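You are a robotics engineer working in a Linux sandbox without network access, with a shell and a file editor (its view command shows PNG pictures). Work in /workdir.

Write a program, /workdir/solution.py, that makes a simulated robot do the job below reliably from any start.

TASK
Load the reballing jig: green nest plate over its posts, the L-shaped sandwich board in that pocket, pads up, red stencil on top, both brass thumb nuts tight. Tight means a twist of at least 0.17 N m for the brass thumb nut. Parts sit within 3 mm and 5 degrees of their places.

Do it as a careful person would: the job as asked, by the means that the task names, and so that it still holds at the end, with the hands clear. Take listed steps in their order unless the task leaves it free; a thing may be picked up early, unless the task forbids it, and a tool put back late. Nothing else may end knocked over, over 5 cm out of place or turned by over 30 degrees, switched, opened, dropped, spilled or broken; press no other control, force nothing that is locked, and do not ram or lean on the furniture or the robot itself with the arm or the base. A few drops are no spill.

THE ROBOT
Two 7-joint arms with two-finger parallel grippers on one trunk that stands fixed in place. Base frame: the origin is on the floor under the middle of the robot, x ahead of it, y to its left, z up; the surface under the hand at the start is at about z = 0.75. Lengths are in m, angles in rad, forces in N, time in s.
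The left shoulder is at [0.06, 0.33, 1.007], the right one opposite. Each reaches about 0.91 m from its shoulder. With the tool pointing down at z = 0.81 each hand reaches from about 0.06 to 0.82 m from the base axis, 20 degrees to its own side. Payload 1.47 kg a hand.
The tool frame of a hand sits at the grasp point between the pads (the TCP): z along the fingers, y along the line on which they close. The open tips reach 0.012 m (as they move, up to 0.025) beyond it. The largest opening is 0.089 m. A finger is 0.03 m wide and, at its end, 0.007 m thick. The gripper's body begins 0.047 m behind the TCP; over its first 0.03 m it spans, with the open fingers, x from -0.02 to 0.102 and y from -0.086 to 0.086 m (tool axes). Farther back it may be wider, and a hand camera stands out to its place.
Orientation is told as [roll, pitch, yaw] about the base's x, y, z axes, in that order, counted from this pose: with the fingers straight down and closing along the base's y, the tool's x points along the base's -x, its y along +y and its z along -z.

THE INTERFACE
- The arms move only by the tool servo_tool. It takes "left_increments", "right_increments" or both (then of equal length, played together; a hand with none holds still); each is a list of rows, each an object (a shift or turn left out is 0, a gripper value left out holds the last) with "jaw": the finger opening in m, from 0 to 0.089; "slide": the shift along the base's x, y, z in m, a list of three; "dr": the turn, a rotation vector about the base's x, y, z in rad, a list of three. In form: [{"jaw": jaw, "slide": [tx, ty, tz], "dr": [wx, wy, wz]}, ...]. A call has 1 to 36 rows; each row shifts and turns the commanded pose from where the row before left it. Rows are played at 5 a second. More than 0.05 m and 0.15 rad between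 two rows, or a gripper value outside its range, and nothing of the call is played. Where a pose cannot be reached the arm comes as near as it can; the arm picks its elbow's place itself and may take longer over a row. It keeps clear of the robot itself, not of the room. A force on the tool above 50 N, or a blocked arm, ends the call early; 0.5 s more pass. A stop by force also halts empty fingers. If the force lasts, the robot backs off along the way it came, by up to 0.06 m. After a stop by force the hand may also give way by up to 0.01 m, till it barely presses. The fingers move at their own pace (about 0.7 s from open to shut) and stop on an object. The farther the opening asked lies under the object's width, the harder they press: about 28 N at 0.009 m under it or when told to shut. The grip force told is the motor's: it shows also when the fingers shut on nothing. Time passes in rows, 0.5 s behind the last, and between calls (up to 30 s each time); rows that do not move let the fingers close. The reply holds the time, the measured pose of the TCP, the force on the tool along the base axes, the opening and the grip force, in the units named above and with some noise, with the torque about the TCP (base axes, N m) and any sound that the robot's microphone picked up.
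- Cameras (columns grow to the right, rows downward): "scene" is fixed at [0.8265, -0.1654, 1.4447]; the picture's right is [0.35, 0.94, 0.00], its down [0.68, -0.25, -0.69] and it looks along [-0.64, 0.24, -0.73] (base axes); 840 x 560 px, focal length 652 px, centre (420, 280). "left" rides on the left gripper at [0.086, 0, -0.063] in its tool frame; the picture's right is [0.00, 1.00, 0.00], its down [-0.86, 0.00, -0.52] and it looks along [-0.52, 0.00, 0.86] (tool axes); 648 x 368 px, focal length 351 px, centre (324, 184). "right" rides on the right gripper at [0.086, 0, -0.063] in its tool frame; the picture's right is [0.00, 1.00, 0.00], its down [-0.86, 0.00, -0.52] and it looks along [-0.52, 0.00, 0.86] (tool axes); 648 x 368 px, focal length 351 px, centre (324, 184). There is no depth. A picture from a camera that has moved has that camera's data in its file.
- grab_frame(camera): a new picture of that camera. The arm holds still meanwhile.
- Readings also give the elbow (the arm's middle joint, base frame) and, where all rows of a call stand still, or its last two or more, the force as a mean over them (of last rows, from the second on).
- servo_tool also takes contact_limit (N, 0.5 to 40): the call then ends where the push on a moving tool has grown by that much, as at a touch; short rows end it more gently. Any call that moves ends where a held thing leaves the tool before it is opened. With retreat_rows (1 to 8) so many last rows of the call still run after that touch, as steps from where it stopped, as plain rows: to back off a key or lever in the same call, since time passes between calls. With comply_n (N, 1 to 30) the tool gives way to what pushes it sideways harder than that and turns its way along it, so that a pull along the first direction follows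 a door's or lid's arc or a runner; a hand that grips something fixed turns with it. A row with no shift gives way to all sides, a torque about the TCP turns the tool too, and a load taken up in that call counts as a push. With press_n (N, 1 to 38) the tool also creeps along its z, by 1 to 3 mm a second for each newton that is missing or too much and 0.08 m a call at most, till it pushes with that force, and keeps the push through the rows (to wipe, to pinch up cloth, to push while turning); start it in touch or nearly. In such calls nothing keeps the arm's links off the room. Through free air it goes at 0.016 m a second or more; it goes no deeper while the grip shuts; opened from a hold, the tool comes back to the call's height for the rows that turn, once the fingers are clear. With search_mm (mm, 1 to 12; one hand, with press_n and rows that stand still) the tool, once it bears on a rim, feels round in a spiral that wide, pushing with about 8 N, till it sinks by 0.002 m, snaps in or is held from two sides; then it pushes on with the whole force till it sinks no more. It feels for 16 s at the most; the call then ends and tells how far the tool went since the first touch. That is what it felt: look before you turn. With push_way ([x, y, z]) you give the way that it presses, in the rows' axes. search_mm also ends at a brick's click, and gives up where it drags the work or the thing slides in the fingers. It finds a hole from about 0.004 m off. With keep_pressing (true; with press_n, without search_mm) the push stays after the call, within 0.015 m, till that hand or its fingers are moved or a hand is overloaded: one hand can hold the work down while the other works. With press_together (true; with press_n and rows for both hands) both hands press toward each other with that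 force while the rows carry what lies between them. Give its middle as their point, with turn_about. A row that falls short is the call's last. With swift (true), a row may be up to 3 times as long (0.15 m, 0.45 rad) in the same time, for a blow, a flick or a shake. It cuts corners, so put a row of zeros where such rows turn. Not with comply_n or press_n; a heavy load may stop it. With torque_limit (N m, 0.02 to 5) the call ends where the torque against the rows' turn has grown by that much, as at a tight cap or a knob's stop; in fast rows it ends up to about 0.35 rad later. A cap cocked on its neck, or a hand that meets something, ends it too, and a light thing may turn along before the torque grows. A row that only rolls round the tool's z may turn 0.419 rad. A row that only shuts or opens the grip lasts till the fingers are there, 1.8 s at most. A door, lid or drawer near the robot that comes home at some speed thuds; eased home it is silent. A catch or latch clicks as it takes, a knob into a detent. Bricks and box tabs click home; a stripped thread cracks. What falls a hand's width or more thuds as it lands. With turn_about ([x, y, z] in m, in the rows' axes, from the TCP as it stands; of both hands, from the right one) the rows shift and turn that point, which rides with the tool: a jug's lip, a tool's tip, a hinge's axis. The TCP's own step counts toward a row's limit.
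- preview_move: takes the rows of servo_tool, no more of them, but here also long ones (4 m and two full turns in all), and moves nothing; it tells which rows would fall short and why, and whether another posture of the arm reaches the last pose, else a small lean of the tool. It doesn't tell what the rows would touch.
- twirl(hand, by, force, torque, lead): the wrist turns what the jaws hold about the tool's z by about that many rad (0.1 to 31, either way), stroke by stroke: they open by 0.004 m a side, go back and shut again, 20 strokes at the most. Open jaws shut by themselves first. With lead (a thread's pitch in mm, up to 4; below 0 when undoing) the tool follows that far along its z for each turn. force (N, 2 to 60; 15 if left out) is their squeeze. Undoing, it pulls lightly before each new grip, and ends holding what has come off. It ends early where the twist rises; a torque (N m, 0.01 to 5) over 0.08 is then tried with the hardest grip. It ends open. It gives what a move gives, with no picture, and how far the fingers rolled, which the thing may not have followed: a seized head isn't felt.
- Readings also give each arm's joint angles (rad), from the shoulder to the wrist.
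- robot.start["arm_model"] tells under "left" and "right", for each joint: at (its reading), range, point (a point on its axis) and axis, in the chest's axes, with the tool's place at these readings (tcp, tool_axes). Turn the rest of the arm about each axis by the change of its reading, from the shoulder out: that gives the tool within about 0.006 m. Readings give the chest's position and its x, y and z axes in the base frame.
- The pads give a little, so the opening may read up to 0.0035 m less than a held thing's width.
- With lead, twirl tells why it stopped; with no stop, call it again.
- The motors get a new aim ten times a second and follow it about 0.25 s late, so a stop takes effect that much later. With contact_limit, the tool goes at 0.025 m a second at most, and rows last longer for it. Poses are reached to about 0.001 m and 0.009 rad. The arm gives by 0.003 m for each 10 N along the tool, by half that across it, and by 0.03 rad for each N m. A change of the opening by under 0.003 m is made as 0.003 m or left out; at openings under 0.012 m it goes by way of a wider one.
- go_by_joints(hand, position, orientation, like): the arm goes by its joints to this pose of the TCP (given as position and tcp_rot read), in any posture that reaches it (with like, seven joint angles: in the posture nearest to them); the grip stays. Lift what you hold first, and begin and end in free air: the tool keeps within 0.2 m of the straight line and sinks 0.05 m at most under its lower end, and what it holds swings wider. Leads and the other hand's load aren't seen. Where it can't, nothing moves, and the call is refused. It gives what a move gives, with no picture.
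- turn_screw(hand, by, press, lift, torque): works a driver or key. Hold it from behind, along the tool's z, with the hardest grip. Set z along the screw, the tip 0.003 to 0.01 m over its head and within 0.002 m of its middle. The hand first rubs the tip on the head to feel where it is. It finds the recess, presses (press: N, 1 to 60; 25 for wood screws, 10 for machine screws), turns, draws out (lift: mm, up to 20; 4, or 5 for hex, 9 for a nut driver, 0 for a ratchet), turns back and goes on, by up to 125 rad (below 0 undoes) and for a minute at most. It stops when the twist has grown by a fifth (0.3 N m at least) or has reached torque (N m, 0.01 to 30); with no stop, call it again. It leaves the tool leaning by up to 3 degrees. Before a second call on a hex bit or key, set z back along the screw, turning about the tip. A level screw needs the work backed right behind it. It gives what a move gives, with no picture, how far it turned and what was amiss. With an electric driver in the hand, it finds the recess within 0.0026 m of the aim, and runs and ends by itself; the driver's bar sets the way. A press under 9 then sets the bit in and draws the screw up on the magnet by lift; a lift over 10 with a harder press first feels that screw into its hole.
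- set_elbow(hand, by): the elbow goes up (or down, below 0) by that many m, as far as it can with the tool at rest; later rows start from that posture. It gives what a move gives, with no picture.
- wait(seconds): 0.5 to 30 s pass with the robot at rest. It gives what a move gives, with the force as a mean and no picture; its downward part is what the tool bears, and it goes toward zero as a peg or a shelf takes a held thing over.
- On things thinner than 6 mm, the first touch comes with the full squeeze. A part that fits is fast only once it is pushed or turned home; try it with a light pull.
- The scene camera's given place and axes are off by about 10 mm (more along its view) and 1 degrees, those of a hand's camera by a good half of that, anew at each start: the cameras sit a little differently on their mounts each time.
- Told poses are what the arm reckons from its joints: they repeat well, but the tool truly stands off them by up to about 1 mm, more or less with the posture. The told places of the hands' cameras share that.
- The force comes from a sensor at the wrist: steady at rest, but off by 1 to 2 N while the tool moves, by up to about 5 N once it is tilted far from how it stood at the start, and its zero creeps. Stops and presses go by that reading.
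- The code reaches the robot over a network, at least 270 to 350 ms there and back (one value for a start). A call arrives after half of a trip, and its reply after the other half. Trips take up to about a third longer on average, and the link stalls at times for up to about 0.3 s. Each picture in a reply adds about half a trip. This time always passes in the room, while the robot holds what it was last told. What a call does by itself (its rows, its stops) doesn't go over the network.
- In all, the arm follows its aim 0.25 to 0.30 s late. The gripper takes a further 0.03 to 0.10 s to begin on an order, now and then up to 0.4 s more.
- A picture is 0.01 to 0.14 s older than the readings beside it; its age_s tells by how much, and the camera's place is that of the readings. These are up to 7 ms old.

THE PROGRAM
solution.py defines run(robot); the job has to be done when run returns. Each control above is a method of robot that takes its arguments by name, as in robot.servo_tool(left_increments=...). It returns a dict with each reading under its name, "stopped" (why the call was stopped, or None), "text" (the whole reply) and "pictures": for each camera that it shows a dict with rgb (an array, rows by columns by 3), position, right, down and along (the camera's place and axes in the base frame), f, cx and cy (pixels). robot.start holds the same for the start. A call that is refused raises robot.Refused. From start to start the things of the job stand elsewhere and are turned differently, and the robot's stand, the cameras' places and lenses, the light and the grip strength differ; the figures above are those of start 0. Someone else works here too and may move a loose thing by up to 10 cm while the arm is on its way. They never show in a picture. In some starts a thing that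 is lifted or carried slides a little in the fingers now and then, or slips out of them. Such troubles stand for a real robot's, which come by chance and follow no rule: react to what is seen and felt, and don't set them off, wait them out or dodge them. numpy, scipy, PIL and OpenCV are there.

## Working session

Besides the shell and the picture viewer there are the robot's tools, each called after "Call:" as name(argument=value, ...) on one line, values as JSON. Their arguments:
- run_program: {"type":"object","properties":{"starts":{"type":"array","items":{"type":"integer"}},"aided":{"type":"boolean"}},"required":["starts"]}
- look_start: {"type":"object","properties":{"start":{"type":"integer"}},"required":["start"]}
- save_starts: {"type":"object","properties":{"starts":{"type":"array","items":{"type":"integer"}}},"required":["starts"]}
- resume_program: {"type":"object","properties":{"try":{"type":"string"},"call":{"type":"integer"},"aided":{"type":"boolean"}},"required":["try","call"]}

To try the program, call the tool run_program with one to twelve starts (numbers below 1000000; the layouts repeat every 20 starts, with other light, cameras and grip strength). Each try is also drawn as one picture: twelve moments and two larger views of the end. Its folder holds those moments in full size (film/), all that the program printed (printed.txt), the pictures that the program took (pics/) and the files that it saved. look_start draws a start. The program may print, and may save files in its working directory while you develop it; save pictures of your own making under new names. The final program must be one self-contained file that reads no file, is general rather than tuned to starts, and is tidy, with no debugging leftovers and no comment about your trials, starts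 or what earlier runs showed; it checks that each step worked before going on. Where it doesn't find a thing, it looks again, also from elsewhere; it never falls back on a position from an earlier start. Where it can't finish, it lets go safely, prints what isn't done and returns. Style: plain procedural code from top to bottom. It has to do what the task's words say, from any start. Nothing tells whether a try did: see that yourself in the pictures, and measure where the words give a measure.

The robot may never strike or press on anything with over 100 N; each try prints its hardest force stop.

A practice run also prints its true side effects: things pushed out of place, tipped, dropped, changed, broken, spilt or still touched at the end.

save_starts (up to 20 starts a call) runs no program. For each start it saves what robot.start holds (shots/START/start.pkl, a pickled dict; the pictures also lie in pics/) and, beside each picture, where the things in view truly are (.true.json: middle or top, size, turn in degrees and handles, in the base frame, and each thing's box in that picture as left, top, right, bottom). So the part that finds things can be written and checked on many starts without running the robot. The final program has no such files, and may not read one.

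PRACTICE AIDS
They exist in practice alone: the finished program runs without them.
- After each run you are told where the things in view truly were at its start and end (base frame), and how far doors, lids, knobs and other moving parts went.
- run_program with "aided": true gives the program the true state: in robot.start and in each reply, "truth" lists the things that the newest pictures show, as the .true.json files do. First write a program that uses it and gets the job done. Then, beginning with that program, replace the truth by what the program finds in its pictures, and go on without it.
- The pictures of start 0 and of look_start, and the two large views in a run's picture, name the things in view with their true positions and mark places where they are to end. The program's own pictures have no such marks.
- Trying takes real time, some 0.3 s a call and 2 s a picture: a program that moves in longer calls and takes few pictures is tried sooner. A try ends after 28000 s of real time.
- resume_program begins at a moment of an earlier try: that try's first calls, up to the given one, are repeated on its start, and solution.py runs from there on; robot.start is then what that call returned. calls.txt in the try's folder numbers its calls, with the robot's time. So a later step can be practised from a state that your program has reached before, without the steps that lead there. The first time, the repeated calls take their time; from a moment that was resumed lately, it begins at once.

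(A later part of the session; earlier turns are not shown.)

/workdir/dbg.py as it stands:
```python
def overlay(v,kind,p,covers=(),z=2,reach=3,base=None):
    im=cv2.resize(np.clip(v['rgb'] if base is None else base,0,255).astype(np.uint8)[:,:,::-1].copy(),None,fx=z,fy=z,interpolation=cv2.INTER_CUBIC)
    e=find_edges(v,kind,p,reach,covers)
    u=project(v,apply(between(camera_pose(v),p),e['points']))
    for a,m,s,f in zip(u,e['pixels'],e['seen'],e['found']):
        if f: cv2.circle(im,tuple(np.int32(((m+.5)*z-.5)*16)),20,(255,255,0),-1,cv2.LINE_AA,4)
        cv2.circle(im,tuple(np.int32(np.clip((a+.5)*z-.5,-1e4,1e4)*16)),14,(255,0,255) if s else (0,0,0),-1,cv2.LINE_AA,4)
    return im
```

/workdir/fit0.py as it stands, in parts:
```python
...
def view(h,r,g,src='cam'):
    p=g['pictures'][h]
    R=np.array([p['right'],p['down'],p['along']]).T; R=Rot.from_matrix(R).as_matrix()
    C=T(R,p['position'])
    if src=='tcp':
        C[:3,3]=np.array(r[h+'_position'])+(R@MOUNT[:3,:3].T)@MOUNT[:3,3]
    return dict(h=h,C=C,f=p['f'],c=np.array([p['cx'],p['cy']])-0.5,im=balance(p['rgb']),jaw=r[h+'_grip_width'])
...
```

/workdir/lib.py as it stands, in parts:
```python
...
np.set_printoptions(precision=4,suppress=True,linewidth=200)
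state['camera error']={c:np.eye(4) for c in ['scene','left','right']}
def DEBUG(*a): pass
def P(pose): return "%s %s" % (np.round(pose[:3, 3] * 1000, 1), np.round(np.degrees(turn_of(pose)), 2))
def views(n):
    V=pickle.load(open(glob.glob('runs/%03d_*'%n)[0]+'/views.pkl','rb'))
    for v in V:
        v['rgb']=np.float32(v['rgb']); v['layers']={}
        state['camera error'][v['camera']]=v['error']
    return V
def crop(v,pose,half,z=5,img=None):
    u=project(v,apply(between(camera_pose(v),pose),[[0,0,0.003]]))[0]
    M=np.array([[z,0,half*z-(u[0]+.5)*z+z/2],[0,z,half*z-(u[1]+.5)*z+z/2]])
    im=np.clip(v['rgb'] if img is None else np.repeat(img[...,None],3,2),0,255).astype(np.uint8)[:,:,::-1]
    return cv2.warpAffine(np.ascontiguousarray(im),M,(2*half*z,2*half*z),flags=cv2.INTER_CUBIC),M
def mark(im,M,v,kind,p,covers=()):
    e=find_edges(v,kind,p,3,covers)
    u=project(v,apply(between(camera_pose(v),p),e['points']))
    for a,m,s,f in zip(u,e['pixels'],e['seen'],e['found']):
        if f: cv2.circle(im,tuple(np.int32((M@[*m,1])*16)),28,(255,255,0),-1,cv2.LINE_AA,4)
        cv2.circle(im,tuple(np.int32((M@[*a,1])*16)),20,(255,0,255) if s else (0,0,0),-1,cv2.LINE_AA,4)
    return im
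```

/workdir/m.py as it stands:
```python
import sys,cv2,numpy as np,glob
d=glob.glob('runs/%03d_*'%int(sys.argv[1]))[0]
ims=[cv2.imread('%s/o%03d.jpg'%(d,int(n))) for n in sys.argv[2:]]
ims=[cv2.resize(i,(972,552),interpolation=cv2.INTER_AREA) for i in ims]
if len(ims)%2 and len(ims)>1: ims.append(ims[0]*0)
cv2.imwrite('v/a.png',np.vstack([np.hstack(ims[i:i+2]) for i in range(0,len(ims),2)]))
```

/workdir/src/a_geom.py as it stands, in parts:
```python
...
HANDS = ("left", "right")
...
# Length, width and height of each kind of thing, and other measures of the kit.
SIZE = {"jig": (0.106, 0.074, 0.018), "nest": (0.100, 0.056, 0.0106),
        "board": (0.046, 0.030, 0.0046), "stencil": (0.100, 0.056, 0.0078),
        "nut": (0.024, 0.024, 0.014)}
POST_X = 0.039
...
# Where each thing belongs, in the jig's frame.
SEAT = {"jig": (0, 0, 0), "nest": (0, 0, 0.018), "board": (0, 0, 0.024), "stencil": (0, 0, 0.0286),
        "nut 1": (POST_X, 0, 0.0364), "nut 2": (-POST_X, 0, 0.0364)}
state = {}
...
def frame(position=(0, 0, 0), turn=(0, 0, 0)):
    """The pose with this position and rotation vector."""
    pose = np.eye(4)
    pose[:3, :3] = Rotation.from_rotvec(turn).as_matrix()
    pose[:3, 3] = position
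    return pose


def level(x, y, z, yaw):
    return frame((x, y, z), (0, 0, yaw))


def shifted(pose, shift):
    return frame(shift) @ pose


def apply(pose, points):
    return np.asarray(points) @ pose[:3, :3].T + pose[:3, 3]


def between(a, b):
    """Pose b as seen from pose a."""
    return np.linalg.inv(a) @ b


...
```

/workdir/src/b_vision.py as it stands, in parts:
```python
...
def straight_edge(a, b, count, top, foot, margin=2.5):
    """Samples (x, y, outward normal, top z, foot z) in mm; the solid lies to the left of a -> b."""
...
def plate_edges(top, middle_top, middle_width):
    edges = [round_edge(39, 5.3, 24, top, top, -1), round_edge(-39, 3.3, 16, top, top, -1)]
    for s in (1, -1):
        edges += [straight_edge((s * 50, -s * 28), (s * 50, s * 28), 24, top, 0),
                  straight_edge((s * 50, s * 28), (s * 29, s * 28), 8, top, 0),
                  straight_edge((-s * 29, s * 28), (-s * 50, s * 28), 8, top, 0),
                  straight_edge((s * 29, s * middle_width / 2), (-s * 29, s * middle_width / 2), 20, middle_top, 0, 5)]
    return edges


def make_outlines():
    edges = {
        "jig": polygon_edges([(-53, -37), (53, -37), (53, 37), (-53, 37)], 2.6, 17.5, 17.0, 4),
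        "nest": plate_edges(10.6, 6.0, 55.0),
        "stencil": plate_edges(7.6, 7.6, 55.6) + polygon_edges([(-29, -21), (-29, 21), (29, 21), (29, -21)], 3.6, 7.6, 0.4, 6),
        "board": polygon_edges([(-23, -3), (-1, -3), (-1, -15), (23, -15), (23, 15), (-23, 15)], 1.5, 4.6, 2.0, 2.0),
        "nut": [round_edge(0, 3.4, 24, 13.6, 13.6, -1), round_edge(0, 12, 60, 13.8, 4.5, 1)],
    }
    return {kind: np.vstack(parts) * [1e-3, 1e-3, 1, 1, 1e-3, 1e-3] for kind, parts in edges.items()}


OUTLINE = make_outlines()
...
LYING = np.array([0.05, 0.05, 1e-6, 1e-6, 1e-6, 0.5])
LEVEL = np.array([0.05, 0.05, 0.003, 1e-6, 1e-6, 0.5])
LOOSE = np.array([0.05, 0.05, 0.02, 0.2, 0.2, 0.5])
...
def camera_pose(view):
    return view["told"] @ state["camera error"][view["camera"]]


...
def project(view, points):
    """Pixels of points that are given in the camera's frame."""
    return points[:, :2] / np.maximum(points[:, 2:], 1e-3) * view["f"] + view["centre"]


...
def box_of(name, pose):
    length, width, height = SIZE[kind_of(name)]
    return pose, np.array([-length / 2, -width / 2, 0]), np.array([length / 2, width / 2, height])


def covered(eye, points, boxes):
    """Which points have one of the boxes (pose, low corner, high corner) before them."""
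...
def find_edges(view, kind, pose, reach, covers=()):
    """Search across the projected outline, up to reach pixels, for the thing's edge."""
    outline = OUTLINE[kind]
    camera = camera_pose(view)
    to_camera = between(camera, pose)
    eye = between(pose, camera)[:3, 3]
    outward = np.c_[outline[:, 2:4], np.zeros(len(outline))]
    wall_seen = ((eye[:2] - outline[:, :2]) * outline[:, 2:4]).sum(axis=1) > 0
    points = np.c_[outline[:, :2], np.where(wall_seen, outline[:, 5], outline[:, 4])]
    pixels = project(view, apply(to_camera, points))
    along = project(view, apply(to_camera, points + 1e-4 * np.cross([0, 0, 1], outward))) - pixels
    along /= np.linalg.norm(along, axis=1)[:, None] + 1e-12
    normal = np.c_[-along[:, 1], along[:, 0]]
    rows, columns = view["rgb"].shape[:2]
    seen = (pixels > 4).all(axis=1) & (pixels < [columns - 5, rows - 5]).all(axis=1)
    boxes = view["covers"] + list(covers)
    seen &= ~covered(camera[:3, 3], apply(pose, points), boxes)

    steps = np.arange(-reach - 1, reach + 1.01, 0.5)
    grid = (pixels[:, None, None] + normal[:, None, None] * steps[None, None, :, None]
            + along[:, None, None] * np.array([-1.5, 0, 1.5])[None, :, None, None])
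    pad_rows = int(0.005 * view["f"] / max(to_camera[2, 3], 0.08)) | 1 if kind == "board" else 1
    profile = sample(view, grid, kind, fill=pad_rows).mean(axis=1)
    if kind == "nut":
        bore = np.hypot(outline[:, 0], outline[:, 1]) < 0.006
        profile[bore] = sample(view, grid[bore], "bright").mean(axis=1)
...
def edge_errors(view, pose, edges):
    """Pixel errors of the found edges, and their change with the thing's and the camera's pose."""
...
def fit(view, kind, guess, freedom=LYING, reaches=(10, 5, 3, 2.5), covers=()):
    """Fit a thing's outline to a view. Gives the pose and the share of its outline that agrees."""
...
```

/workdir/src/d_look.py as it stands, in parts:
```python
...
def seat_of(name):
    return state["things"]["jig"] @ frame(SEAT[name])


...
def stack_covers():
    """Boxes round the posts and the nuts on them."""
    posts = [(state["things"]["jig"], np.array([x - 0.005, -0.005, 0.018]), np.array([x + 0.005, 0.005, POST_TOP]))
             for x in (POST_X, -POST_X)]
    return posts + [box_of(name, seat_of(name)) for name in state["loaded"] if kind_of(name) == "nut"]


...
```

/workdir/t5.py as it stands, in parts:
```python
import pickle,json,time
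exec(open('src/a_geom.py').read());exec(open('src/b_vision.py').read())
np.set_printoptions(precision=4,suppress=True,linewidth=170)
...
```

```bash
cd /workdir; python t9.py | cut -c1-170; python m.py 9 33 34 42 44
```

```text
nest 7 1 h0.930 [326.   88.5 750. ] [- 0.84 0T: 0.39 1T:-0.22 1W:-0.16 2T:-0.28 2W:-2.07 3T:-0.25 3W:-1.31    --       --   
nest 7 2 h0.841 [326.   88.4 750. ] [- 0.88 0T:-0.05 1T: 0.25 1W: 0.09 2T:-0.21 2W:-0.16 3T:-0.16 3W:-1.61    --       --   
nest 7 3 h0.919 [325.9  88.4 750. ] [- 0.86 0T: 0.31 1T: 0.02 1W:-2.59 2T:-0.25 2W:-0.41 3T:-0.23 3W:-0.21    --       --   
nest 7 4 h0.840 [326.   88.2 750. ] [- 0.94 0T: 0.10 1T: 0.36    --    2T:-0.25 2W:-0.22 3T:-0.21 3W:-0.85    --       --   
nest 7 5 h0.930 [325.8  88.3 750. ] [  0.84 0T: 0.91 1T:-0.04    --    2T:-0.26    --    3T:-0.18    --       --       --   
nest 7 6 h0.840 [325.9  88.3 750. ] [  0.85 0T: 0.46 1T: 0.28    --    2T:-0.13 2W:-0.20 3T:-0.13    --       --       --   
nest 7 9 h0.900 [325.6  88.2 750. ] [- 0.86 0T: 0.76 1T:-0.16    --    2T:-0.28    --    3T:-0.12    --       --       --   
nest 7 10 h0.815 [325.8  88.5 750. ] [  0.93 0T: 0.42 1T: 0.73 1W: 0.25 2T: 0.16    --    3T: 0.26    --       --       --   
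nest 7 11 h0.790 [325.7  88.1 750. ] [  0.74 0T: 0.17 1T: 1.87 1W: 0.07 2T: 0.53    --    3T: 0.57    --       --       --   
nest 7 12 h0.774 [325.7  88.  750. ] [- 0.91 0T: 0.34    --    1W:-0.01 2T: 0.82    --    3T: 0.76    --       --       --   
nest 8 1 h0.930 [325.7  88.5 750. ] [  0.91 0T: 0.16 1T:-0.21 1W:-0.99 2T:-0.34    --    3T:-0.20    --       --       --   
nest 8 2 h0.850 [326.3  88.4 750. ] [- 0.88 0T: 0.12 1T: 0.05    --    2T:-0.26 2W:-0.55 3T:-0.25 3W:-2.02    --       --   
nest 8 3 h0.920 [325.8  88.5 750. ] [- 0.84 0T: 0.63 1T:-0.07    --    2T:-0.60 2W:-0.65 3T:-0.52 3W:-0.26    --       --   
nest 8 4 h0.920 [325.4  88.2 750. ] [- 0.88 0T: 0.24 1T:-0.09    --    2T:-0.44 2W:-0.84 3T:-0.41 3W:-1.75    --       --   
nest 8 5 h0.930 [325.9  88.2 750. ] [- 0.85 0T: 0.87 1T:-0.03    --    2T:-0.27 2W:-0.47 3T:-0.25 3W:-0.16    --       --   
nest 8 6 h0.850 [326.   88.3 750. ] [  0.88 0T: 0.63 1T: 0.18    --    2T:-0.15 2W:-0.52 3T:-0.20    --       --       --   
nest 8 9 h0.900 [326.  88. 750.] [-0.  0.85 0T: 0.84 1T:-0.26    --    2T:-0.28    --    3T:-0.15    --       --       --   
nest 8 10 h0.800 [325.7  88.2 750. ] [  0.95 0T: 0.48 1T: 0.89 1W: 0.15 2T: 0.13    --    3T: 0.16    --       --       --   
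nest 8 11 h0.774 [326.1  88.1 750. ] [- 0.92 0T: 0.37    --    1W:-0.01 2T: 0.46    --    3T: 0.51    --       --       --   
nest 9 1 h0.932 [325.6  88.4 750. ] [  0.88 0T: 0.43 1T:-0.03 1W:-1.29 2T:-0.29    --    3T:-0.18    --       --       --   
nest 9 2 h0.849 [326.2  88.3 750. ] [- 0.88 0T:-0.01 1T: 0.05    --    2T:-0.25 2W:-0.58 3T:-0.24 3W:-2.10    --       --   
nest 9 3 h0.920 [325.8  88.4 750. ] [- 0.86 0T: 0.72 1T:-0.01    --    2T:-0.65 2W:-0.49 3T:-0.53 3W:-0.29    --       --   
nest 9 4 h0.921 [325.5  88.1 750. ] [- 0.86 0T: 0.31 1T:-0.08    --    2T:-0.34 2W:-0.95 3T:-0.26 3W:-1.96    --       --   
nest 9 5 h0.929 [325.9  88.2 750. ] [- 0.85 0T: 0.76 1T:-0.06    --    2T:-0.37 2W:-0.48 3T:-0.30 3W:-0.21    --       --   
nest 9 6 h0.851 [326.   88.3 750. ] [  0.86 0T: 0.48 1T: 0.19    --    2T:-0.15 2W:-0.50 3T:-0.16    --       --       --   
nest 9 9 h0.900 [325.9  88.1 750. ] [- 0.85 0T: 0.85 1T:-0.09    --    2T:-0.32    --    3T:-0.19    --       --       --   
nest 9 10 h0.800 [326.  88. 750.] [ 0.  0.96 0T: 0.54 1T: 0.65 1W: 0.26 2T: 0.01    --    3T: 0.13    --       --       --   
nest 9 11 h0.774 [325.8  88.  750. ] [- 0.91 0T: 0.38    --    1W: 0.04 2T: 0.44    --    3T: 0.56    --       --       --   
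stencil 7 16 h0.930 [296.6 -83.2 750. ] [  0.68 0T: 0.09 1T:-0.09 1W:-1.22 2T:-0.11 2W:-2.53 3T: 0.04 3W:-2.41 4T:-0.17    --   
stencil 7 17 h0.840 [296.5 -82.9 750. ] [- 0.93 0T:-0.08 1T: 0.05    --    2T:-0.32 2W:-0.62 3T: 0.02 3W:-0.86 4T:-0.42 4W:-0.99
stencil 7 18 h0.920 [296.5 -83.2 750. ] [  0.76 0T: 0.00 1T: 0.03    --    2T:-0.25    --    3T:-0.04    --    4T:-0.64 4W:-2.27
stencil 7 19 h0.840 [296.6 -83.4 750. ] [- 0.89 0T:-0.15 1T: 0.02    --    2T:-0.39 2W:-0.28 3T:-0.06 3W:-0.51 4T:-0.51 4W:-0.81
stencil 7 20 h0.930 [296.8 -83.1 750. ] [0 0.8 0T: 0.01 1T:-0.03 1W:-2.57 2T:-0.32 2W:-0.68 3T:-0.25 3W:-0.56 4T:-0.43 4W:-2.29
stencil 7 21 h0.840 [296.6 -83.2 750. ] [- 0.82 0T:-0.23 1T: 0.04    --    2T:-0.39 2W:-0.07 3T:-0.04 3W:-0.28 4T:-1.08 4W:-1.62
stencil 8 15 h0.928 [296.4 -83.3 750. ] [- 0.72 0T: 0.03 1T:-0.01    --    2T:-0.31    --    3T:-0.09    --    4T:-0.69 4W:-1.35
stencil 8 16 h0.851 [296.4 -83.3 750. ] [  0.96 0T:-0.05 1T:-0.09    --    2T:-0.38 2W:-0.38 3T:-0.10 3W:-0.62 4T:-0.50 4W:-0.79
stencil 8 17 h0.920 [296.4 -83.1 750. ] [- 0.81 0T: 0.09 1T: 0.12    --    2T:-0.26 2W:-0.77 3T:-0.12 3W:-0.70 4T:-0.35 4W:-2.31
stencil 8 18 h0.920 [296.6 -83.4 750. ] [0 0.79 0T: 0.10 1T:-0.16    --    2T:-0.28 2W:-1.35 3T:-0.04    --    4T:-0.04 4W:-1.06
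stencil 8 19 h0.930 [296.5 -83.2 750. ] [  0.81 0T: 0.02 1T:-0.10 1W:-2.61 2T:-0.30 2W:-0.74 3T:-0.19 3W:-0.53 4T:-0.40 4W:-2.26
stencil 8 20 h0.850 [296.4 -83.3 750. ] [- 0.81 0T:-0.26 1T:-0.08    --    2T:-0.38 2W:-0.11 3T:-0.07 3W:-0.36 4T:-1.00 4W:-1.75
stencil 9 15 h0.929 [296.5 -83.3 750. ] [- 0.78 0T: 0.05 1T: 0.03 1W:-2.69 2T:-0.25    --    3T:-0.04    --    4T:-0.73 4W:-1.26
stencil 9 16 h0.850 [296.4 -83.3 750. ] [  0.95 0T:-0.05 1T: 0.07    --    2T:-0.35 2W:-0.21 3T:-0.05 3W:-0.53 4T:-0.57 4W:-0.88
stencil 9 17 h0.920 [296.5 -83.2 750. ] [- 0.81 0T:-0.08 1T: 0.07    --    2T:-0.28 2W:-0.57 3T:-0.09 3W:-0.54 4T:-0.47 4W:-2.21
stencil 9 18 h0.920 [296.4 -83.3 750. ] [0 0.82 0T: 0.11 1T:-0.11    --    2T:-0.32 2W:-1.12 3T:-0.06 3W:-1.51 4T:-0.23 4W:-1.04
stencil 9 19 h0.930 [296.6 -83.4 750. ] [0 0.79 0T:-0.00 1T:-0.04 1W:-2.58 2T:-0.32 2W:-0.62 3T:-0.23 3W:-0.47 4T:-0.43 4W:-2.32
stencil 9 20 h0.849 [296.4 -83.2 750. ] [- 0.82 0T:-0.26 1T: 0.05    --    2T:-0.36 2W:-0.09 3T:-0.04 3W:-0.28 4T:-0.99 4W:-1.70
```

View /workdir/v/a.png

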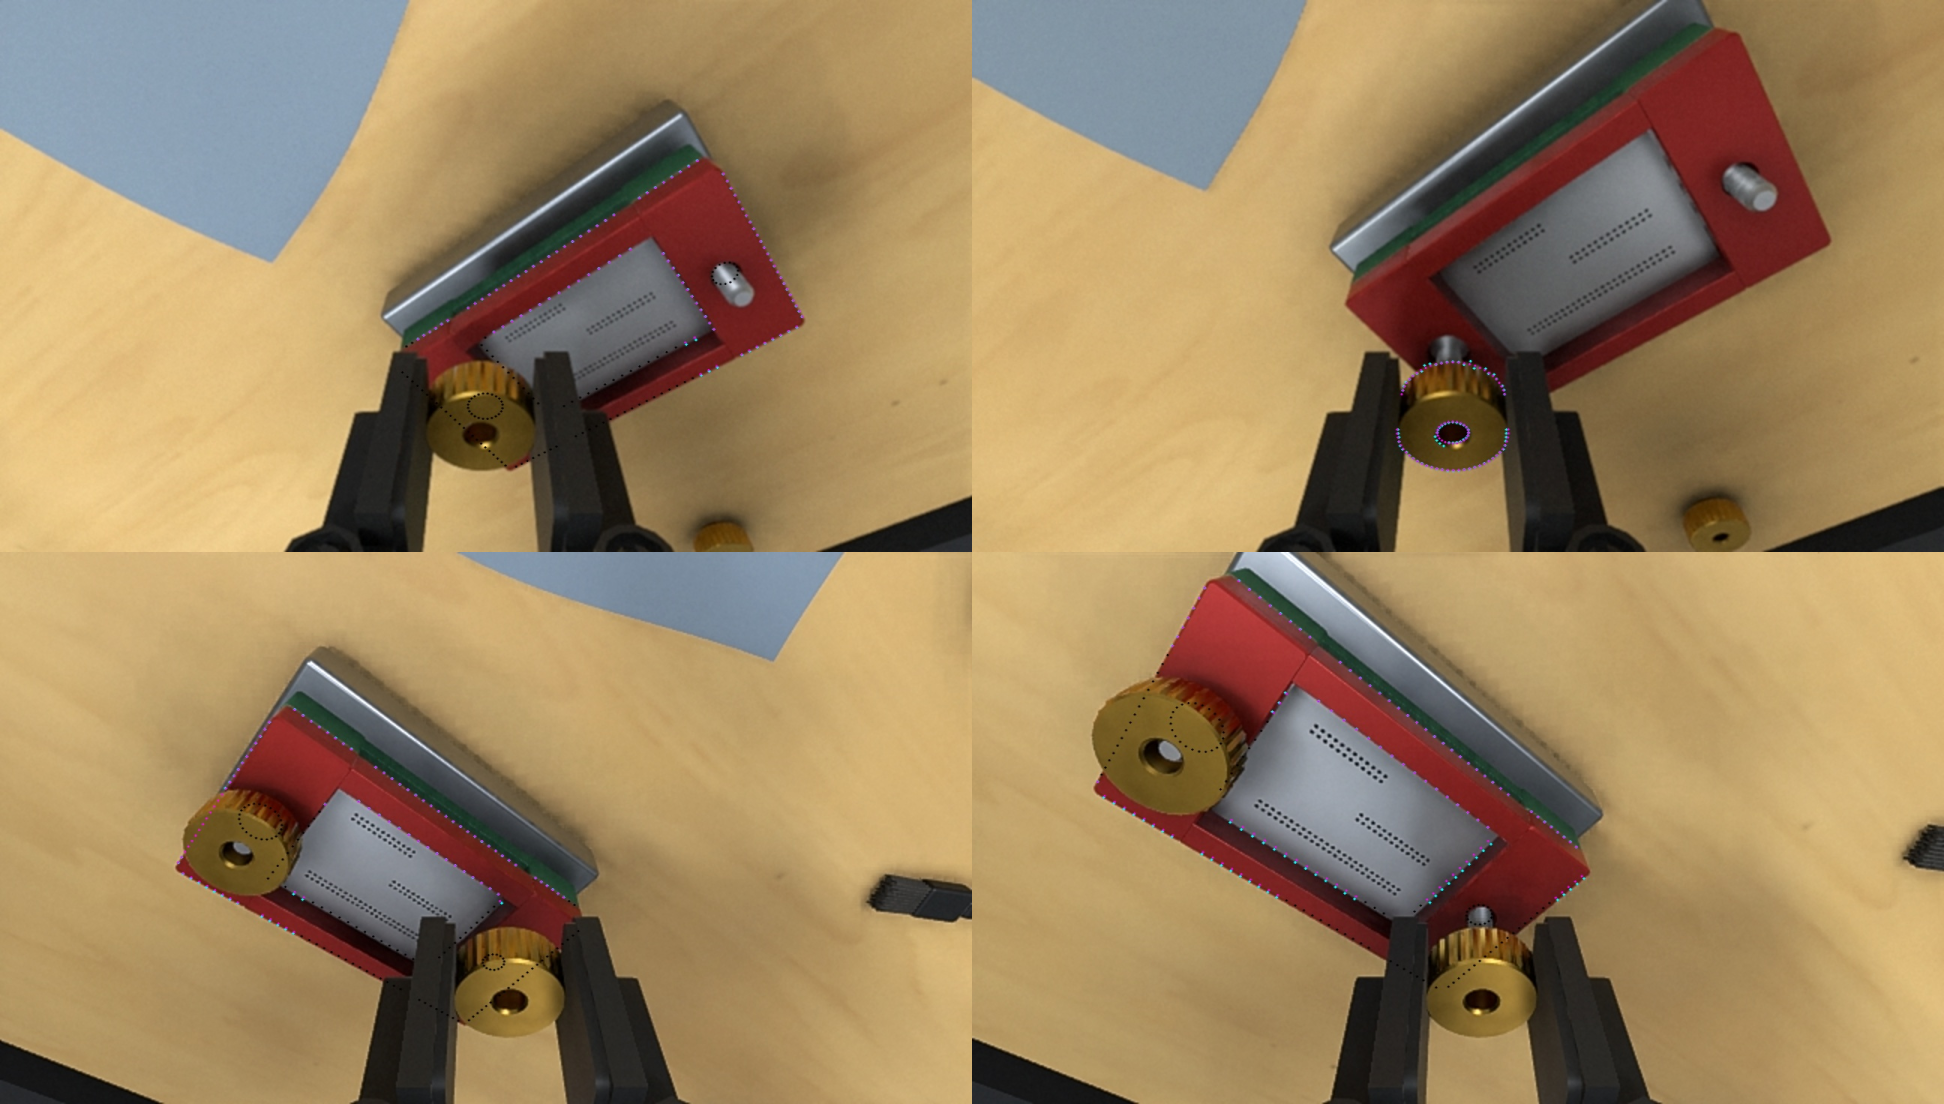

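```bash
cd /workdir; cat > t10.py <<'E'
exec(open('lib.py').read())
R={n:views(n) for n in (7,8,9)}
def use(v): state['camera error'][v['camera']]=[u for u in R[v['run']] if u['camera']==v['camera']][-1]['error']
for n in R:
    for v in R[n]: v['run']=n
for i,v in enumerate(R[9]): print(i,v['camera'],round(v['time']),None if v['hand'] is None else P(v['hand']))
sets={'nest':[(n,list(range(1,7))+([9,10,11,12] if n==7 else [9,10,11]),level(.3257,.0882,.75,np.radians(85))) for n in (7,8,9)],
 'stencil':[(7,list(range(16,22)),level(.2965,-.083,.75,np.radians(3))),(8,list(range(15,21)),level(.2965,-.083,.75,np.radians(3))),(9,list(range(15,21)),level(.2965,-.083,.75,np.radians(3))),(9,[28,29,30],level(.2967,-.0845,.75,np.radians(2.5)))]}
for kind,S in sets.items():
    O=OUTLINE[kind]*[1e3,1e3,1,1,1e3,1e3]
    x,y=abs(O[:,0]),abs(O[:,1])
    grp=np.where(np.hypot(x-39,y)<6,0,np.where(x>49,1,np.where((y>27)&(x>29),2,np.where(y>27,3,4))))
    A=[];b=[]
    for n,idx,p in S:
        for i in idx:
            v=R[n][i];use(v)
            q,s=fit(v,kind,p)
            e=find_edges(v,kind,q,2.5)
            err,sl,_=edge_errors(v,q,e); f=e['found']
            wall=(e['points'][:,2]<OUTLINE[kind][:,4]-1e-6)[f]; g=grp[f]; o=OUTLINE[kind][f]
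            tc=between(camera_pose(v),q)
            hpx=abs(((project(v,apply(tc,o[:,[0,1,4]]))-project(v,apply(tc,o[:,[0,1,5]])))*e['normal'][f]).sum(1))
            keep=~(wall&((hpx<8)|(g==4)))&(abs(err)<2.4)
            out=(sl[:,0]*o[:,2]+sl[:,1]*o[:,3])/1e3
            cols=[out*(g==k) for k in range(5)]+[sl[:,2]/1e3*~wall*(g==k) for k in range(5)]+[sl[:,2]/1e3*wall,np.ones(len(g))]
            M=np.array(cols).T[keep]; L=sl[keep][:,[0,1,5]]; r=-err[keep]
            Pj=np.eye(len(r))-L@np.linalg.pinv(L)
            A.append(Pj@M);b.append(Pj@r)
    A=np.vstack(A);b=np.concatenate(b)
    w=np.ones(len(b))
    for _ in range(5):
        s=np.linalg.solve((A.T*w)@A+np.eye(12)*1e-2,(A.T*w)@b); r=b-A@s; w=1/(1+(r/.4)**2)
    print(kind,'out',s[:5],'top',s[5:10],'foot',s[10],'px',s[11],'res',np.median(abs(b)),np.median(abs(r)))
E
python t10.py
```

```text
0 scene 15 None
1 left 20 [322.3 123.2 931.5] [  0.19  -0.17 -83.42]
2 left 23 [327.4  87.4 849.2] [  -0.31    0.66 -154.01]
3 left 28 [301.8  25.3 919.7] [ -0.14   0.05 137.22]
4 left 31 [382.2 115.4 920.6] [  0.13   0.34 137.51]
5 left 34 [315.4  61.  929.5] [-0.03 -0.17 68.53]
6 left 38 [321.7  87.  850.8] [0.29 0.11 0.11]
7 left 46 [431.3  17.7 899.9] [  0.2   -0.21 156.59]
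8 left 48 [415.   19.3 840.2] [ -0.03  -0.16 156.59]
9 left 53 [323.9  70.4 899.8] [ 0.   0.  84.4]
10 left 56 [324.9  88.1 799.6] [ 0.    0.   84.51]
11 left 70 [325.8  87.6 773.9] [ 0.    0.   84.51]
12 left 74 [415.9  36.9 839.6] [ 0.18  0.   90.01]
13 left 79 [415.5  18.1 824.4] [-0.    0.45 90.07]
14 left 90 [416.1  18.2 829.2] [-0.09  0.18 90.01]
15 right 104 [269.2 -79.  928.6] [-0.01  0.23  4.7 ]
16 right 108 [298.1 -77.1 849.6] [  0.05  -0.03 -64.8 ]
17 right 113 [ 360.1 -103.7  920.2] [  -0.     -0.   -134.01]
18 right 116 [271.9 -20.7 919.9] [  -0.     -0.   -133.61]
19 right 119 [324.1 -89.8 930.2] [ -0.19  -0.13 157.79]
20 right 123 [298.9 -83.7 849.3] [ 0.23  0.22 88.69]
21 right 132 [ 441.2 -154.   900.7] [ -0.12   0.18 -46.18]
22 right 136 [ 450.5 -167.6  804.4] [ -0.22  -0.23 -44.98]
23 right 150 [ 450.9 -167.9  775.9] [  0.37   0.29 -44.98]
24 right 155 [415.7   9.6 840.5] [  0.18   0.18 -90.01]
25 right 162 [416.4  29.4 804.9] [  0.68   0.4  -90.01]
26 right 164 [415.1  28.6 804.8] [  0.68   0.4  -90.01]
27 right 173 [415.4  29.2 829.9] [  0.63   0.45 -90.01]
28 left 185 [314.8 -82.8 899.9] [  -0.17   -0.36 -177.5 ]
29 left 189 [296.4 -84.8 799.3] [  -0.17   -0.18 -177.39]
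30 left 199 [297.5 -84.8 773.6] [   0.01   -0.35 -177.39]
31 left 205 [415.5   3.2 839.4] [  0.32  -0.13 -89.78]
32 left 210 [415.9  19.  822.9] [  1.13   0.76 -90.18]
33 left 220 [415.6  19.1 829.6] [  0.95   0.49 -90.01]
34 left 230 [415.6 117.4 900.2] [-0.05  0.11 52.6 ]
35 left 240 [424.8 124.9 804.3] [ -0.16  -0.05 -52.71]
36 left 258 [424.7 123.8 779.9] [ 0.2  -0.24 37.41]
37 left 265 [440.3  39.4 840.2] [ -0.36   0.12 142.78]
38 left 272 [416.1  55.7 830.7] [  0.     0.   142.61]
39 left 275 [416.7  56.7 830.4] [  0.     0.   142.61]
40 left 339 [414.1  58.1 824.2] [  0.87  -0.05 -46.18]
41 left 409 [413.8  58.5 821.1] [  0.95  -0.63 -55.57]
42 left 441 [413.6  58.7 819.9] [ -0.72  -0.82 112.18]
43 left 445 [413.2  58.6 860.3] [ -0.72  -0.82 112.18]
44 right 456 [272.5  38.6 900.5] [  0.26   0.08 144.5 ]
45 right 460 [256.8  42.4 804.4] [ -0.06  -0.13 132.7 ]
46 right 470 [256.9  41.  778.3] [ -0.07  -0.12 117.91]
47 right 477 [439.5   0.4 840.2] [  -0.    -0.  -139.4]
48 right 480 [415.7 -16.3 828.3] [  -0.     -0.   -138.88]
49 right 503 [415.7 -15.9 826.5] [  -0.2     0.21 -158.77]
50 right 508 [415.6 -16.4 866.8] [  -0.2     0.21 -158.77]
nest out [ 0.2485 -0.4572 -0.4727 -0.3524  0.    ] top [1.7692 1.5803 1.74   1.5985 0.    ] foot 1.8906517348337615 px 0.07606142947674932 res 0.2575253942571057 0.1280408180396126
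stencil out [ 0.0118 -0.417  -0.2505 -0.2014 -0.0733] top [1.0999 1.3287 0.9931 1.1827 0.9842] foot 0.9101759849641134 px -0.01857669996489056 res 0.1619482437986457 0.10438795411142616
```

```bash
cd /workdir; cp -r src src_v1; python - <<'E'
import re
p='src/b_vision.py'; s=open(p).read()
s=s.replace('''        edges += [straight_edge((s * 50, -s * 28), (s * 50, s * 28), 24, top, 0),
                  straight_edge((s * 50, s * 28), (s * 29, s * 28), 8, top, 0),
                  straight_edge((-s * 29, s * 28), (-s * 50, s * 28), 8, top, 0),
                  straight_edge((s * 29, s * middle_width / 2), (-s * 29, s * middle_width / 2), 20, middle_top, 0, 5)]''','''        x, y, middle = s * 49.6, s * 27.65, s * middle_width / 2
        edges += [straight_edge((x, -y), (x, y), 24, top, 0.3),
                  straight_edge((x, y), (s * 29, y), 8, top, 0.3),
                  straight_edge((-s * 29, y), (-x, y), 8, top, 0.3),
                  straight_edge((s * 29, middle), (-s * 29, middle), 20, middle_top, 0.3, 5)]''')
s=s.replace('plate_edges(10.6, 6.0, 55.0)','plate_edges(10.9, 6.2, 54.3)').replace('plate_edges(7.6, 7.6, 55.6)','plate_edges(7.9, 7.9, 55.2)').replace('3.6, 7.6, 0.4, 6)','3.6, 7.9, math.nan, 6)')
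s=s.replace('''    points = np.c_[outline[:, :2], np.where(wall_seen, outline[:, 5], outline[:, 4])]
    pixels = project(view, apply(to_camera, points))
''','''    points = np.c_[outline[:, :2], np.where(wall_seen, np.nan_to_num(outline[:, 5]), outline[:, 4])]
    pixels = project(view, apply(to_camera, points))
''')
s=s.replace('''    boxes = view["covers"] + list(covers)
    seen &= ~covered(camera[:3, 3], apply(pose, points), boxes)
''','''    seen &= ~covered(camera[:3, 3], apply(pose, points), view["covers"] + list(covers))
    if kind in ("nest", "stencil") and view["camera"] in HANDS:
        # Walls that are seen at a graze, and those of the window, are too dark to show their foot.
        steep = ((eye[:2] - outline[:, :2]) * outline[:, 2:4]).sum(axis=1) < 0.22 * eye[2]
        seen &= ~(wall_seen & (steep | np.isnan(outline[:, 5])))
''')
open(p,'w').write(s)
p='src/a_geom.py'; s=open(p).read()
s=s.replace('0.056, 0.0106)','0.056, 0.011)').replace('0.056, 0.0078)','0.056, 0.008)').replace('(0, 0, 0.0286)','(0, 0, 0.029)').replace('0.0364','0.037')
open(p,'w').write(s)
E
cat > t11.py <<'E'
exec(open('lib.py').read())
def solve(hand,name,V,target):
    state['camera error'][hand]=V[0]['error'] if 0 else V[0]['final']
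    for rep in range(2):
        S=[]
        for v in V:
            p,s=fit(v,name,target,LOOSE); S.append((v,find_edges(v,name,p,2.5)))
        spread = np.array([0.02] * 3 + [0.03] * 3 + [1.0] * 3)
        change, guess = np.zeros(9), target; state['camera error'][hand]=np.eye(4)
        for tolerance in (20, 10, 5, 2, 1, 0.5, 0.5, 0.5):
            terms = [edge_errors(view, target, edges) for view, edges in S]
            error = np.concatenate([term[0] for term in terms])
            slope = np.vstack([np.c_[by_camera, by_thing[:, [0, 1, 5]]] for _, by_thing, by_camera in terms])
            weighted = slope.T / (1 + (error / tolerance) ** 2)
            change -= np.linalg.solve(weighted @ slope + np.diag(spread ** -2.0), weighted @ error + change / spread ** 2)
            state["camera error"][hand] = frame(change[:3], change[3:6])
            target = guess @ level(change[6], change[7], 0, change[8])
    print(hand,name,P(state['camera error'][hand]),'was',P(V[0]['final']),[round(np.median(abs(t[0])),2) for t in terms])
V=views(9)
for v in V: v['final']=[u for u in V if u['camera']==v['camera']][-1]['error']
solve('left','nest',V[1:7],level(.3257,.0882,.75,np.radians(85)))
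solve('right','stencil',V[15:21],level(.2965,-.083,.75,np.radians(3)))
def show(i,kind,p,fr=LOOSE,cov=()):
    q,s=fit(V[i],kind,p,fr,covers=cov); print(i,V[i]['camera'],kind,P(q),'%.2f'%s,'| in hand',P(between(V[i]['hand'],q))); return q
for i in (9,10,11): show(i,'nest',level(.3257,.0882,.75,np.radians(85)),LEVEL)
for i in (28,29,30): show(i,'stencil',level(.2967,-.0845,.75,np.radians(2.5)),LEVEL)
for i in (7,8,12,13): show(i,'jig',level(.4154,.0192,.75,np.radians(90)),LEVEL) if i<9 else 0
state['things']={'jig':level(.4156,.019,.75,np.radians(90))}; state['loaded']=['jig']
for i in (14,27): show(i,'nest',seat_of('nest'),LEVEL,stack_covers())
for i in (33,): show(i,'stencil',seat_of('stencil'),LEVEL,stack_covers())
for i in (34,35,36): show(i,'nut',level(.4252,.124,.75,0),LEVEL)
for i in (44,45,46): show(i,'nut',level(.2568,.0417,.75,0),LEVEL)
for i in (21,22,23): show(i,'board',level(.4573,-.174,.75,np.radians(135)),LEVEL)
for i,n in ((37,1),(38,1),(39,1),(47,2),(48,2)):
    h=V[i]['hand']@frame((0.0004,0,-.030) if n==1 else (0.0005,0,-.0283))
    if n==2: state['loaded']=['jig','nut 1']; state['things']['jig']=level(.4146,.0215,.75,np.radians(91))
    q=show(i,'nut',h,LEVEL)
    pose, low, high = box_of('nut', q)
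    for fr in (LYING,LEVEL):
        p=show(i,'stencil',seat_of('stencil'),fr,stack_covers()+[(pose,low-.002,high+.002)])
        print('    post',np.round(1e3*apply(p,[POST_X*(3-2*n),0,0]),1))
E
python t11.py
```

```text
left nest [ 1.3 -0.7  0.8] [-0.1  -0.08  0.  ] was [ 1.5 -1.  -0.3] [-0.18 -0.13  0.11] [np.float64(0.3), np.float64(0.46), np.float64(0.3), np.float64(0.23), np.float64(0.25), np.float64(0.27)]
right stencil [-6.  -2.3  0.6] [-0.17  0.55 -0.19] was [-5.9 -2.8 -0.4] [-0.25  0.52 -0.15] [np.float64(0.16), np.float64(0.17), np.float64(0.13), np.float64(0.26), np.float64(0.28), np.float64(0.2)]
9 left nest [326.4  90.7 746.8] [-0.    0.   84.73] 0.93 | in hand [  20.5   -0.5 -153. ] [-0.    0.    0.33]
10 left nest [326.   87.9 750.1] [-0.    0.   84.61] 1.00 | in hand [ -0.1  -1.1 -49.5] [-0.   0.   0.1]
11 left nest [325.7  87.7 750.4] [ 0.   -0.   84.59] 0.99 | in hand [  0.1   0.1 -23.5] [ 0.   -0.    0.08]
28 left stencil [296.3 -84.4 749.5] [0.   0.   2.62] 0.85 | in hand [  18.2    0.2 -150.4] [  -0.18   -0.36 -179.88]
29 left stencil [296.8 -84.5 750.3] [0.   0.   2.59] 1.00 | in hand [ -0.6  -0.4 -49. ] [  0.18   0.18 179.98]
30 left stencil [297.2 -84.9 750.1] [0.   0.   2.67] 1.00 | in hand [  0.3  -0.  -23.5] [  -0.     -0.36 -179.94]
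7 left jig [414.2  19.4 747.3] [-0.   -0.   90.07] 0.98 | in hand [  15.9    5.5 -152.6] [  0.     0.22 -66.52]
8 left jig [414.4  19.4 748.4] [-0.   -0.   90.01] 0.96 | in hand [  0.6   0.3 -91.8] [  0.1    0.07 -66.58]
14 left nest [415.7  18.8 768. ] [-0.    0.   90.13] 1.00 | in hand [  0.8   0.4 -61.2] [-0.06 -0.17  0.11]
27 right nest [415.7  21.  768.8] [ 0.  -0.  90.1] 0.99 | in hand [  8.9   0.2 -60.9] [   1.08   -0.18 -179.89]
33 left stencil [415.7  19.4 779.4] [ 0.   -0.   90.06] 1.00 | in hand [  0.5  -0.1 -50.2] [   1.44   -0.45 -179.92]
34 left nut [426.7 125.8 745.8] [ 0. -0. -0.] 0.96 | in hand [  13.7   -3.8 -154.4] [  0.05  -0.11 -52.6 ]
35 left nut [426.2 122.6 747.9] [ 0.  0. -0.] 0.98 | in hand [  2.6  -0.1 -56.3] [ 0.16  0.05 52.71]
36 left nut [426.5 125.2 748.3] [-0.  0.  0.] 0.79 | in hand [  2.1  -0.1 -31.7] [ -0.2    0.24 -37.41]
44 right nut [255.1  42.6 746.8] [ 0.  0. -0.] 1.00 | in hand [  15.9    6.5 -153.7] [  -0.26   -0.08 -144.5 ]
45 right nut [256.   42.6 748.7] [-0. -0. -0.] 0.95 | in hand [  0.7   0.5 -55.7] [   0.06    0.13 -132.7 ]
46 right nut [255.9  42.2 749.4] [-0.  0. -0.] 0.79 | in hand [  1.7   0.4 -28.9] [   0.07    0.12 -117.91]
21 right board [ 456.  -173.6  752.1] [  0.    -0.   135.51] 0.91 | in hand [  24.6   -2.5 -148.6] [   0.18    0.26 -178.31]
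22 right board [ 457.1 -173.9  750.6] [  0.    -0.   134.91] 1.00 | in hand [  8.9   0.4 -53.9] [  0.45  -0.18 179.88]
23 right board [ 458.2 -174.9  748.9] [ -0.     0.   134.98] 0.99 | in hand [ 10.3   0.1 -26.9] [ -0.63   0.36 179.95]
37 left nut [438.9  40.6 808.8] [ -0.36   0.12 142.78] 0.87 | in hand [  2.   -0.1 -31.3] [-0.  0.  0.]
37 left stencil [416.   18.5 779. ] [ 0.   -0.   90.04] 1.00 | in hand [  7.   31.3 -61.1] [  0.13  -0.27 -52.74]
    post [416.   57.5 779. ]
37 left stencil [416.1  18.5 779.1] [ 0.   -0.   90.05] 1.00 | in hand [  6.9  31.3 -61.1] [  0.13  -0.27 -52.73]
    post [416.   57.5 779.1]
38 left nut [414.6  56.7 799.4] [ -0.     0.   142.61] 0.83 | in hand [  1.8   0.1 -31.3] [-0.  0.  0.]
38 left stencil [415.9  18.5 779. ] [-0.   -0.   90.04] 1.00 | in hand [-22.5  29.7 -51.7] [ -0.     0.   -52.56]
    post [415.9  57.5 779. ]
38 left stencil [416.   18.5 779.1] [-0.   -0.   90.07] 1.00 | in hand [-22.5  29.6 -51.6] [ -0.     0.   -52.54]
    post [415.9  57.5 779.1]
39 left nut [415.   57.9 798.9] [ -0.     0.   142.61] 0.86 | in hand [  2.    0.1 -31.5] [0. 0. 0.]
39 left stencil [416.2  18.6 779. ] [-0.   -0.   90.04] 1.00 | in hand [-22.8  30.5 -51.4] [ -0.    -0.   -52.57]
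    post [416.2  57.6 779. ]
39 left stencil [416.2  18.6 779. ] [-0.   -0.   90.04] 1.00 | in hand [-22.8  30.5 -51.4] [ -0.    -0.   -52.57]
    post [416.2  57.6 779. ]
47 right nut [438.2  -1.  811.2] [   0.     0.  -139.4] 0.85 | in hand [  1.9   0.2 -29. ] [-0.  0. -0.]
47 right stencil [414.7  21.2 779. ] [ 0.    0.   91.15] 1.00 | in hand [  5.4 -31.9 -61.2] [  -0.     -0.   -129.45]
    post [415.4 -17.8 779. ]
47 right stencil [415.   21.2 779.7] [ 0.   -0.   90.95] 1.00 | in hand [  5.  -31.7 -60.5] [  -0.     -0.   -129.65]
    post [415.7 -17.8 779.7]
48 right nut [414.2 -17.9 799. ] [   0.      0.   -138.88] 0.89 | in hand [  2.2   0.2 -29.3] [-0.  0. -0.]
48 right stencil [414.7  21.1 779. ] [ 0.    0.   91.22] 1.00 | in hand [-23.7 -28.8 -49.3] [  -0.     -0.   -129.89]
    post [415.5 -17.9 779. ]
48 right stencil [414.9  21.  779.5] [ 0.   -0.   91.08] 1.00 | in hand [-23.9 -28.6 -48.8] [  -0.     -0.   -130.04]
    post [415.6 -18.  779.5]
```

```bash
cd /workdir; cat > t12.py <<'E'
exec(open('t11.py').read().split("def show")[0])
ims=[]
for i,p in ((35,level(.4252,.124,.75,0)),(36,level(.4252,.124,.75,0)),(45,level(.2568,.0417,.75,0)),(46,level(.2568,.0417,.75,0)),(39,V[39]['hand']@frame((0.0004,0,-.030))),(48,V[48]['hand']@frame((0.0005,0,-.0283)))):
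    q,s=fit(V[i],'nut',p)
    e=find_edges(V[i],'nut',q,3); O=OUTLINE['nut']; r=np.hypot(O[:,0],O[:,1]); wall=e['points'][:,2]<O[:,4]-1e-6
    loc=between(V[i]['hand'],q); ang=np.degrees(np.arctan2(*(O[:,:2]@loc[:2,:2].T)[:,::-1].T))
    print(i,P(q),P(loc),s)
    for g in (r<.006,r>.006):
        idx=np.where(g&e['found'])[0]; idx=idx[np.argsort(ang[idx])]
        print('   ',' '.join('%d%s:%.1f'%(ang[k],'TW'[int(wall[k])],e['offset'][k]) for k in idx[::2]))
    im,M=crop(V[i],shifted(q,[0,0,.006]),55,6); ims.append(mark(im,M,V[i],'nut',q))
cv2.imwrite('v/a.png',np.vstack([np.hstack(ims[:3]),np.hstack(ims[3:])]))
E
python t12.py
```

```text
left nest [ 1.3 -0.7  0.8] [-0.1  -0.08  0.  ] was [ 1.5 -1.  -0.3] [-0.18 -0.13  0.11] [np.float64(0.3), np.float64(0.46), np.float64(0.3), np.float64(0.23), np.float64(0.25), np.float64(0.27)]
right stencil [-6.  -2.3  0.6] [-0.17  0.55 -0.19] was [-5.9 -2.8 -0.4] [-0.25  0.52 -0.15] [np.float64(0.16), np.float64(0.17), np.float64(0.13), np.float64(0.26), np.float64(0.28), np.float64(0.2)]
35 [425.2 124.  750. ] [ 0.  0. -0.] [  0.8  -0.1 -54.3] [ 0.16  0.05 52.71] 0.9047619047619048
    -172T:0.6 -142T:0.2 -112T:-0.0 -82T:0.6 -52T:0.5 -22T:0.2 7T:0.1 37T:0.3 67T:0.1 97T:-0.5 127T:0.2 157T:0.5
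    -175W:-1.4 -163W:-1.0 -151W:-0.8 -139W:-0.8 -121W:-0.7 -109W:-1.5 -97T:0.1 -85T:-0.1 -73T:-0.3 -61T:-0.4 -49T:-0.4 -37T:-0.4 -25T:-0.5 -13T:-0.5 -1T:-0.2 10T:-0.4 22T:-0.6 34T:-0.5 46T:-0.6 58T:-0.6 70T:-0.7 82T:-0.6 94T:-0.1 106W:-0.5 118W:-0.9 130W:-1.1 142W:-0.7 154W:-1.0 166W:-0.6 178W:-1.3
36 [424.7 124.  750. ] [-0.  0.  0.] [ -0.    0.1 -29.9] [ -0.2    0.24 -37.41] 0.7976190476190477
    -172T:0.9 -142T:0.7 -112T:-0.0 -82T:-1.8 -52T:-2.5 -22T:-2.6 7T:0.3 37T:-2.1 67T:-1.3 97T:0.3 127T:0.7 157T:1.0
    -175W:0.2 -163W:0.4 -151W:0.5 -139W:-1.3 -127W:-0.9 -115W:-0.4 -91T:-0.8 -79T:-0.7 -67T:0.1 -55T:-0.4 -43T:-0.2 -31T:-0.1 -19T:0.0 -7T:0.2 4T:-0.1 16T:-0.3 28T:-0.4 40T:-0.6 52T:-0.7 64T:-0.1 76T:-1.5 88T:-1.2 118W:-0.7 130W:-1.3 142W:1.0 154W:0.5 166W:1.1 178W:0.3
45 [256.9  41.8 750. ] [-0. -0.  0.] [ -0.5   0.5 -54.4] [   0.06    0.13 -132.7 ] 0.9285714285714286
    -177T:0.6 -147T:0.3 -117T:-0.0 -87T:-0.8 -57T:0.3 -27T:0.0 2T:0.4 32T:0.3 62T:0.4 92T:0.4 122T:-0.1 152T:0.4
    -174W:-0.6 -162W:-0.5 -150W:-0.7 -138W:-0.6 -126W:-0.2 -114W:-0.8 -102W:-0.2 -90T:0.5 -78T:0.1 -66T:-0.1 -54T:-0.2 -42T:-0.2 -30T:-0.3 -18T:-0.2 -6T:-0.1 5T:-0.1 17T:-0.3 29T:-0.3 41T:-0.2 53T:-0.4 65T:-0.3 77T:-0.2 89T:0.1 101T:0.2 113W:-1.2 125W:1.2 137W:-1.6 149W:-1.5 161W:-1.5 173W:-1.1
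46 [256.2  41.6 750. ] [-0. -0. -0.] [  0.9   0.4 -28.3] [   0.07    0.12 -117.91] 0.7976190476190477
    -177T:0.5 -147T:0.5 -117T:-0.0 -87T:-1.4 -57T:-2.4 -27T:-2.6 2T:0.4 32T:0.3 62T:-2.0 92T:-1.1 122T:-0.0 152T:0.6
    -177W:0.9 -165W:0.8 -153W:-0.7 -141W:-0.2 -129W:-1.5 -117W:-0.3 -81T:-1.4 -69T:0.1 -57T:-0.2 -45T:-0.3 -33T:-0.2 -21T:-0.1 -9T:-0.1 2T:0.3 14T:-0.0 26T:-0.1 38T:-0.3 50T:-0.6 62T:-1.3 74T:0.1 86T:-1.0 98T:-1.0 110W:0.5 122W:-0.9 134W:-0.6 146W:-0.1 158W:-1.0 170W:0.6
39 [416.5  56.8 800.4] [ -0.     0.   142.61] [  0.2   0.1 -30. ] [0. 0. 0.] 0.7738095238095238
    -179T:1.0 -149T:1.0 -119T:1.0 -89T:0.2 -59T:-2.2 -29T:-2.8 0T:0.4 30T:0.4 60T:0.2 90T:0.2 120T:0.5 150T:1.0
    -179W:-1.0 -167W:-1.2 -155W:0.5 -143W:-1.4 -131W:-0.8 -119W:-0.5 -107W:-0.8 -89T:-1.6 -77T:-1.5 -65T:-0.2 -53T:-0.5 -41T:-0.5 -29T:-0.3 -17T:-0.1 -5T:0.0 6T:0.0 18T:-0.1 30T:-0.2 42T:-0.5 54T:-0.5 66T:0.0 78T:-1.5 90T:-2.2 102W:-0.7 120W:0.1 132W:-0.0 144W:-0.6 162W:1.0 174W:-1.4
48 [415. -17. 800.] [   0.      0.   -138.88] [  1.    0.1 -28.3] [0. 0. 0.] 0.7976190476190477
    -179T:0.2 -149T:0.3 -119T:-0.3 -89T:-1.1 -59T:-2.3 -29T:0.6 0T:0.8 30T:0.6 60T:-2.1 90T:-1.2 120T:-0.0 150T:0.4
    -179W:-1.4 -167W:-0.8 -155W:-1.4 -143W:-1.7 -131W:-2.3 -119W:-1.6 -107W:0.3 -95W:-0.6 -83T:-1.2 -71T:0.4 -59T:-0.2 -47T:-0.2 -35T:-0.3 -23T:-0.2 -11T:-0.2 0T:-0.0 12T:-0.2 24T:-0.2 36T:-0.5 48T:-0.6 60T:-1.8 72T:0.2 84T:-0.3 96T:-1.0 108W:0.1 120W:-0.3 132W:-0.1 144W:-0.3 156W:-1.1 168W:-1.8
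```

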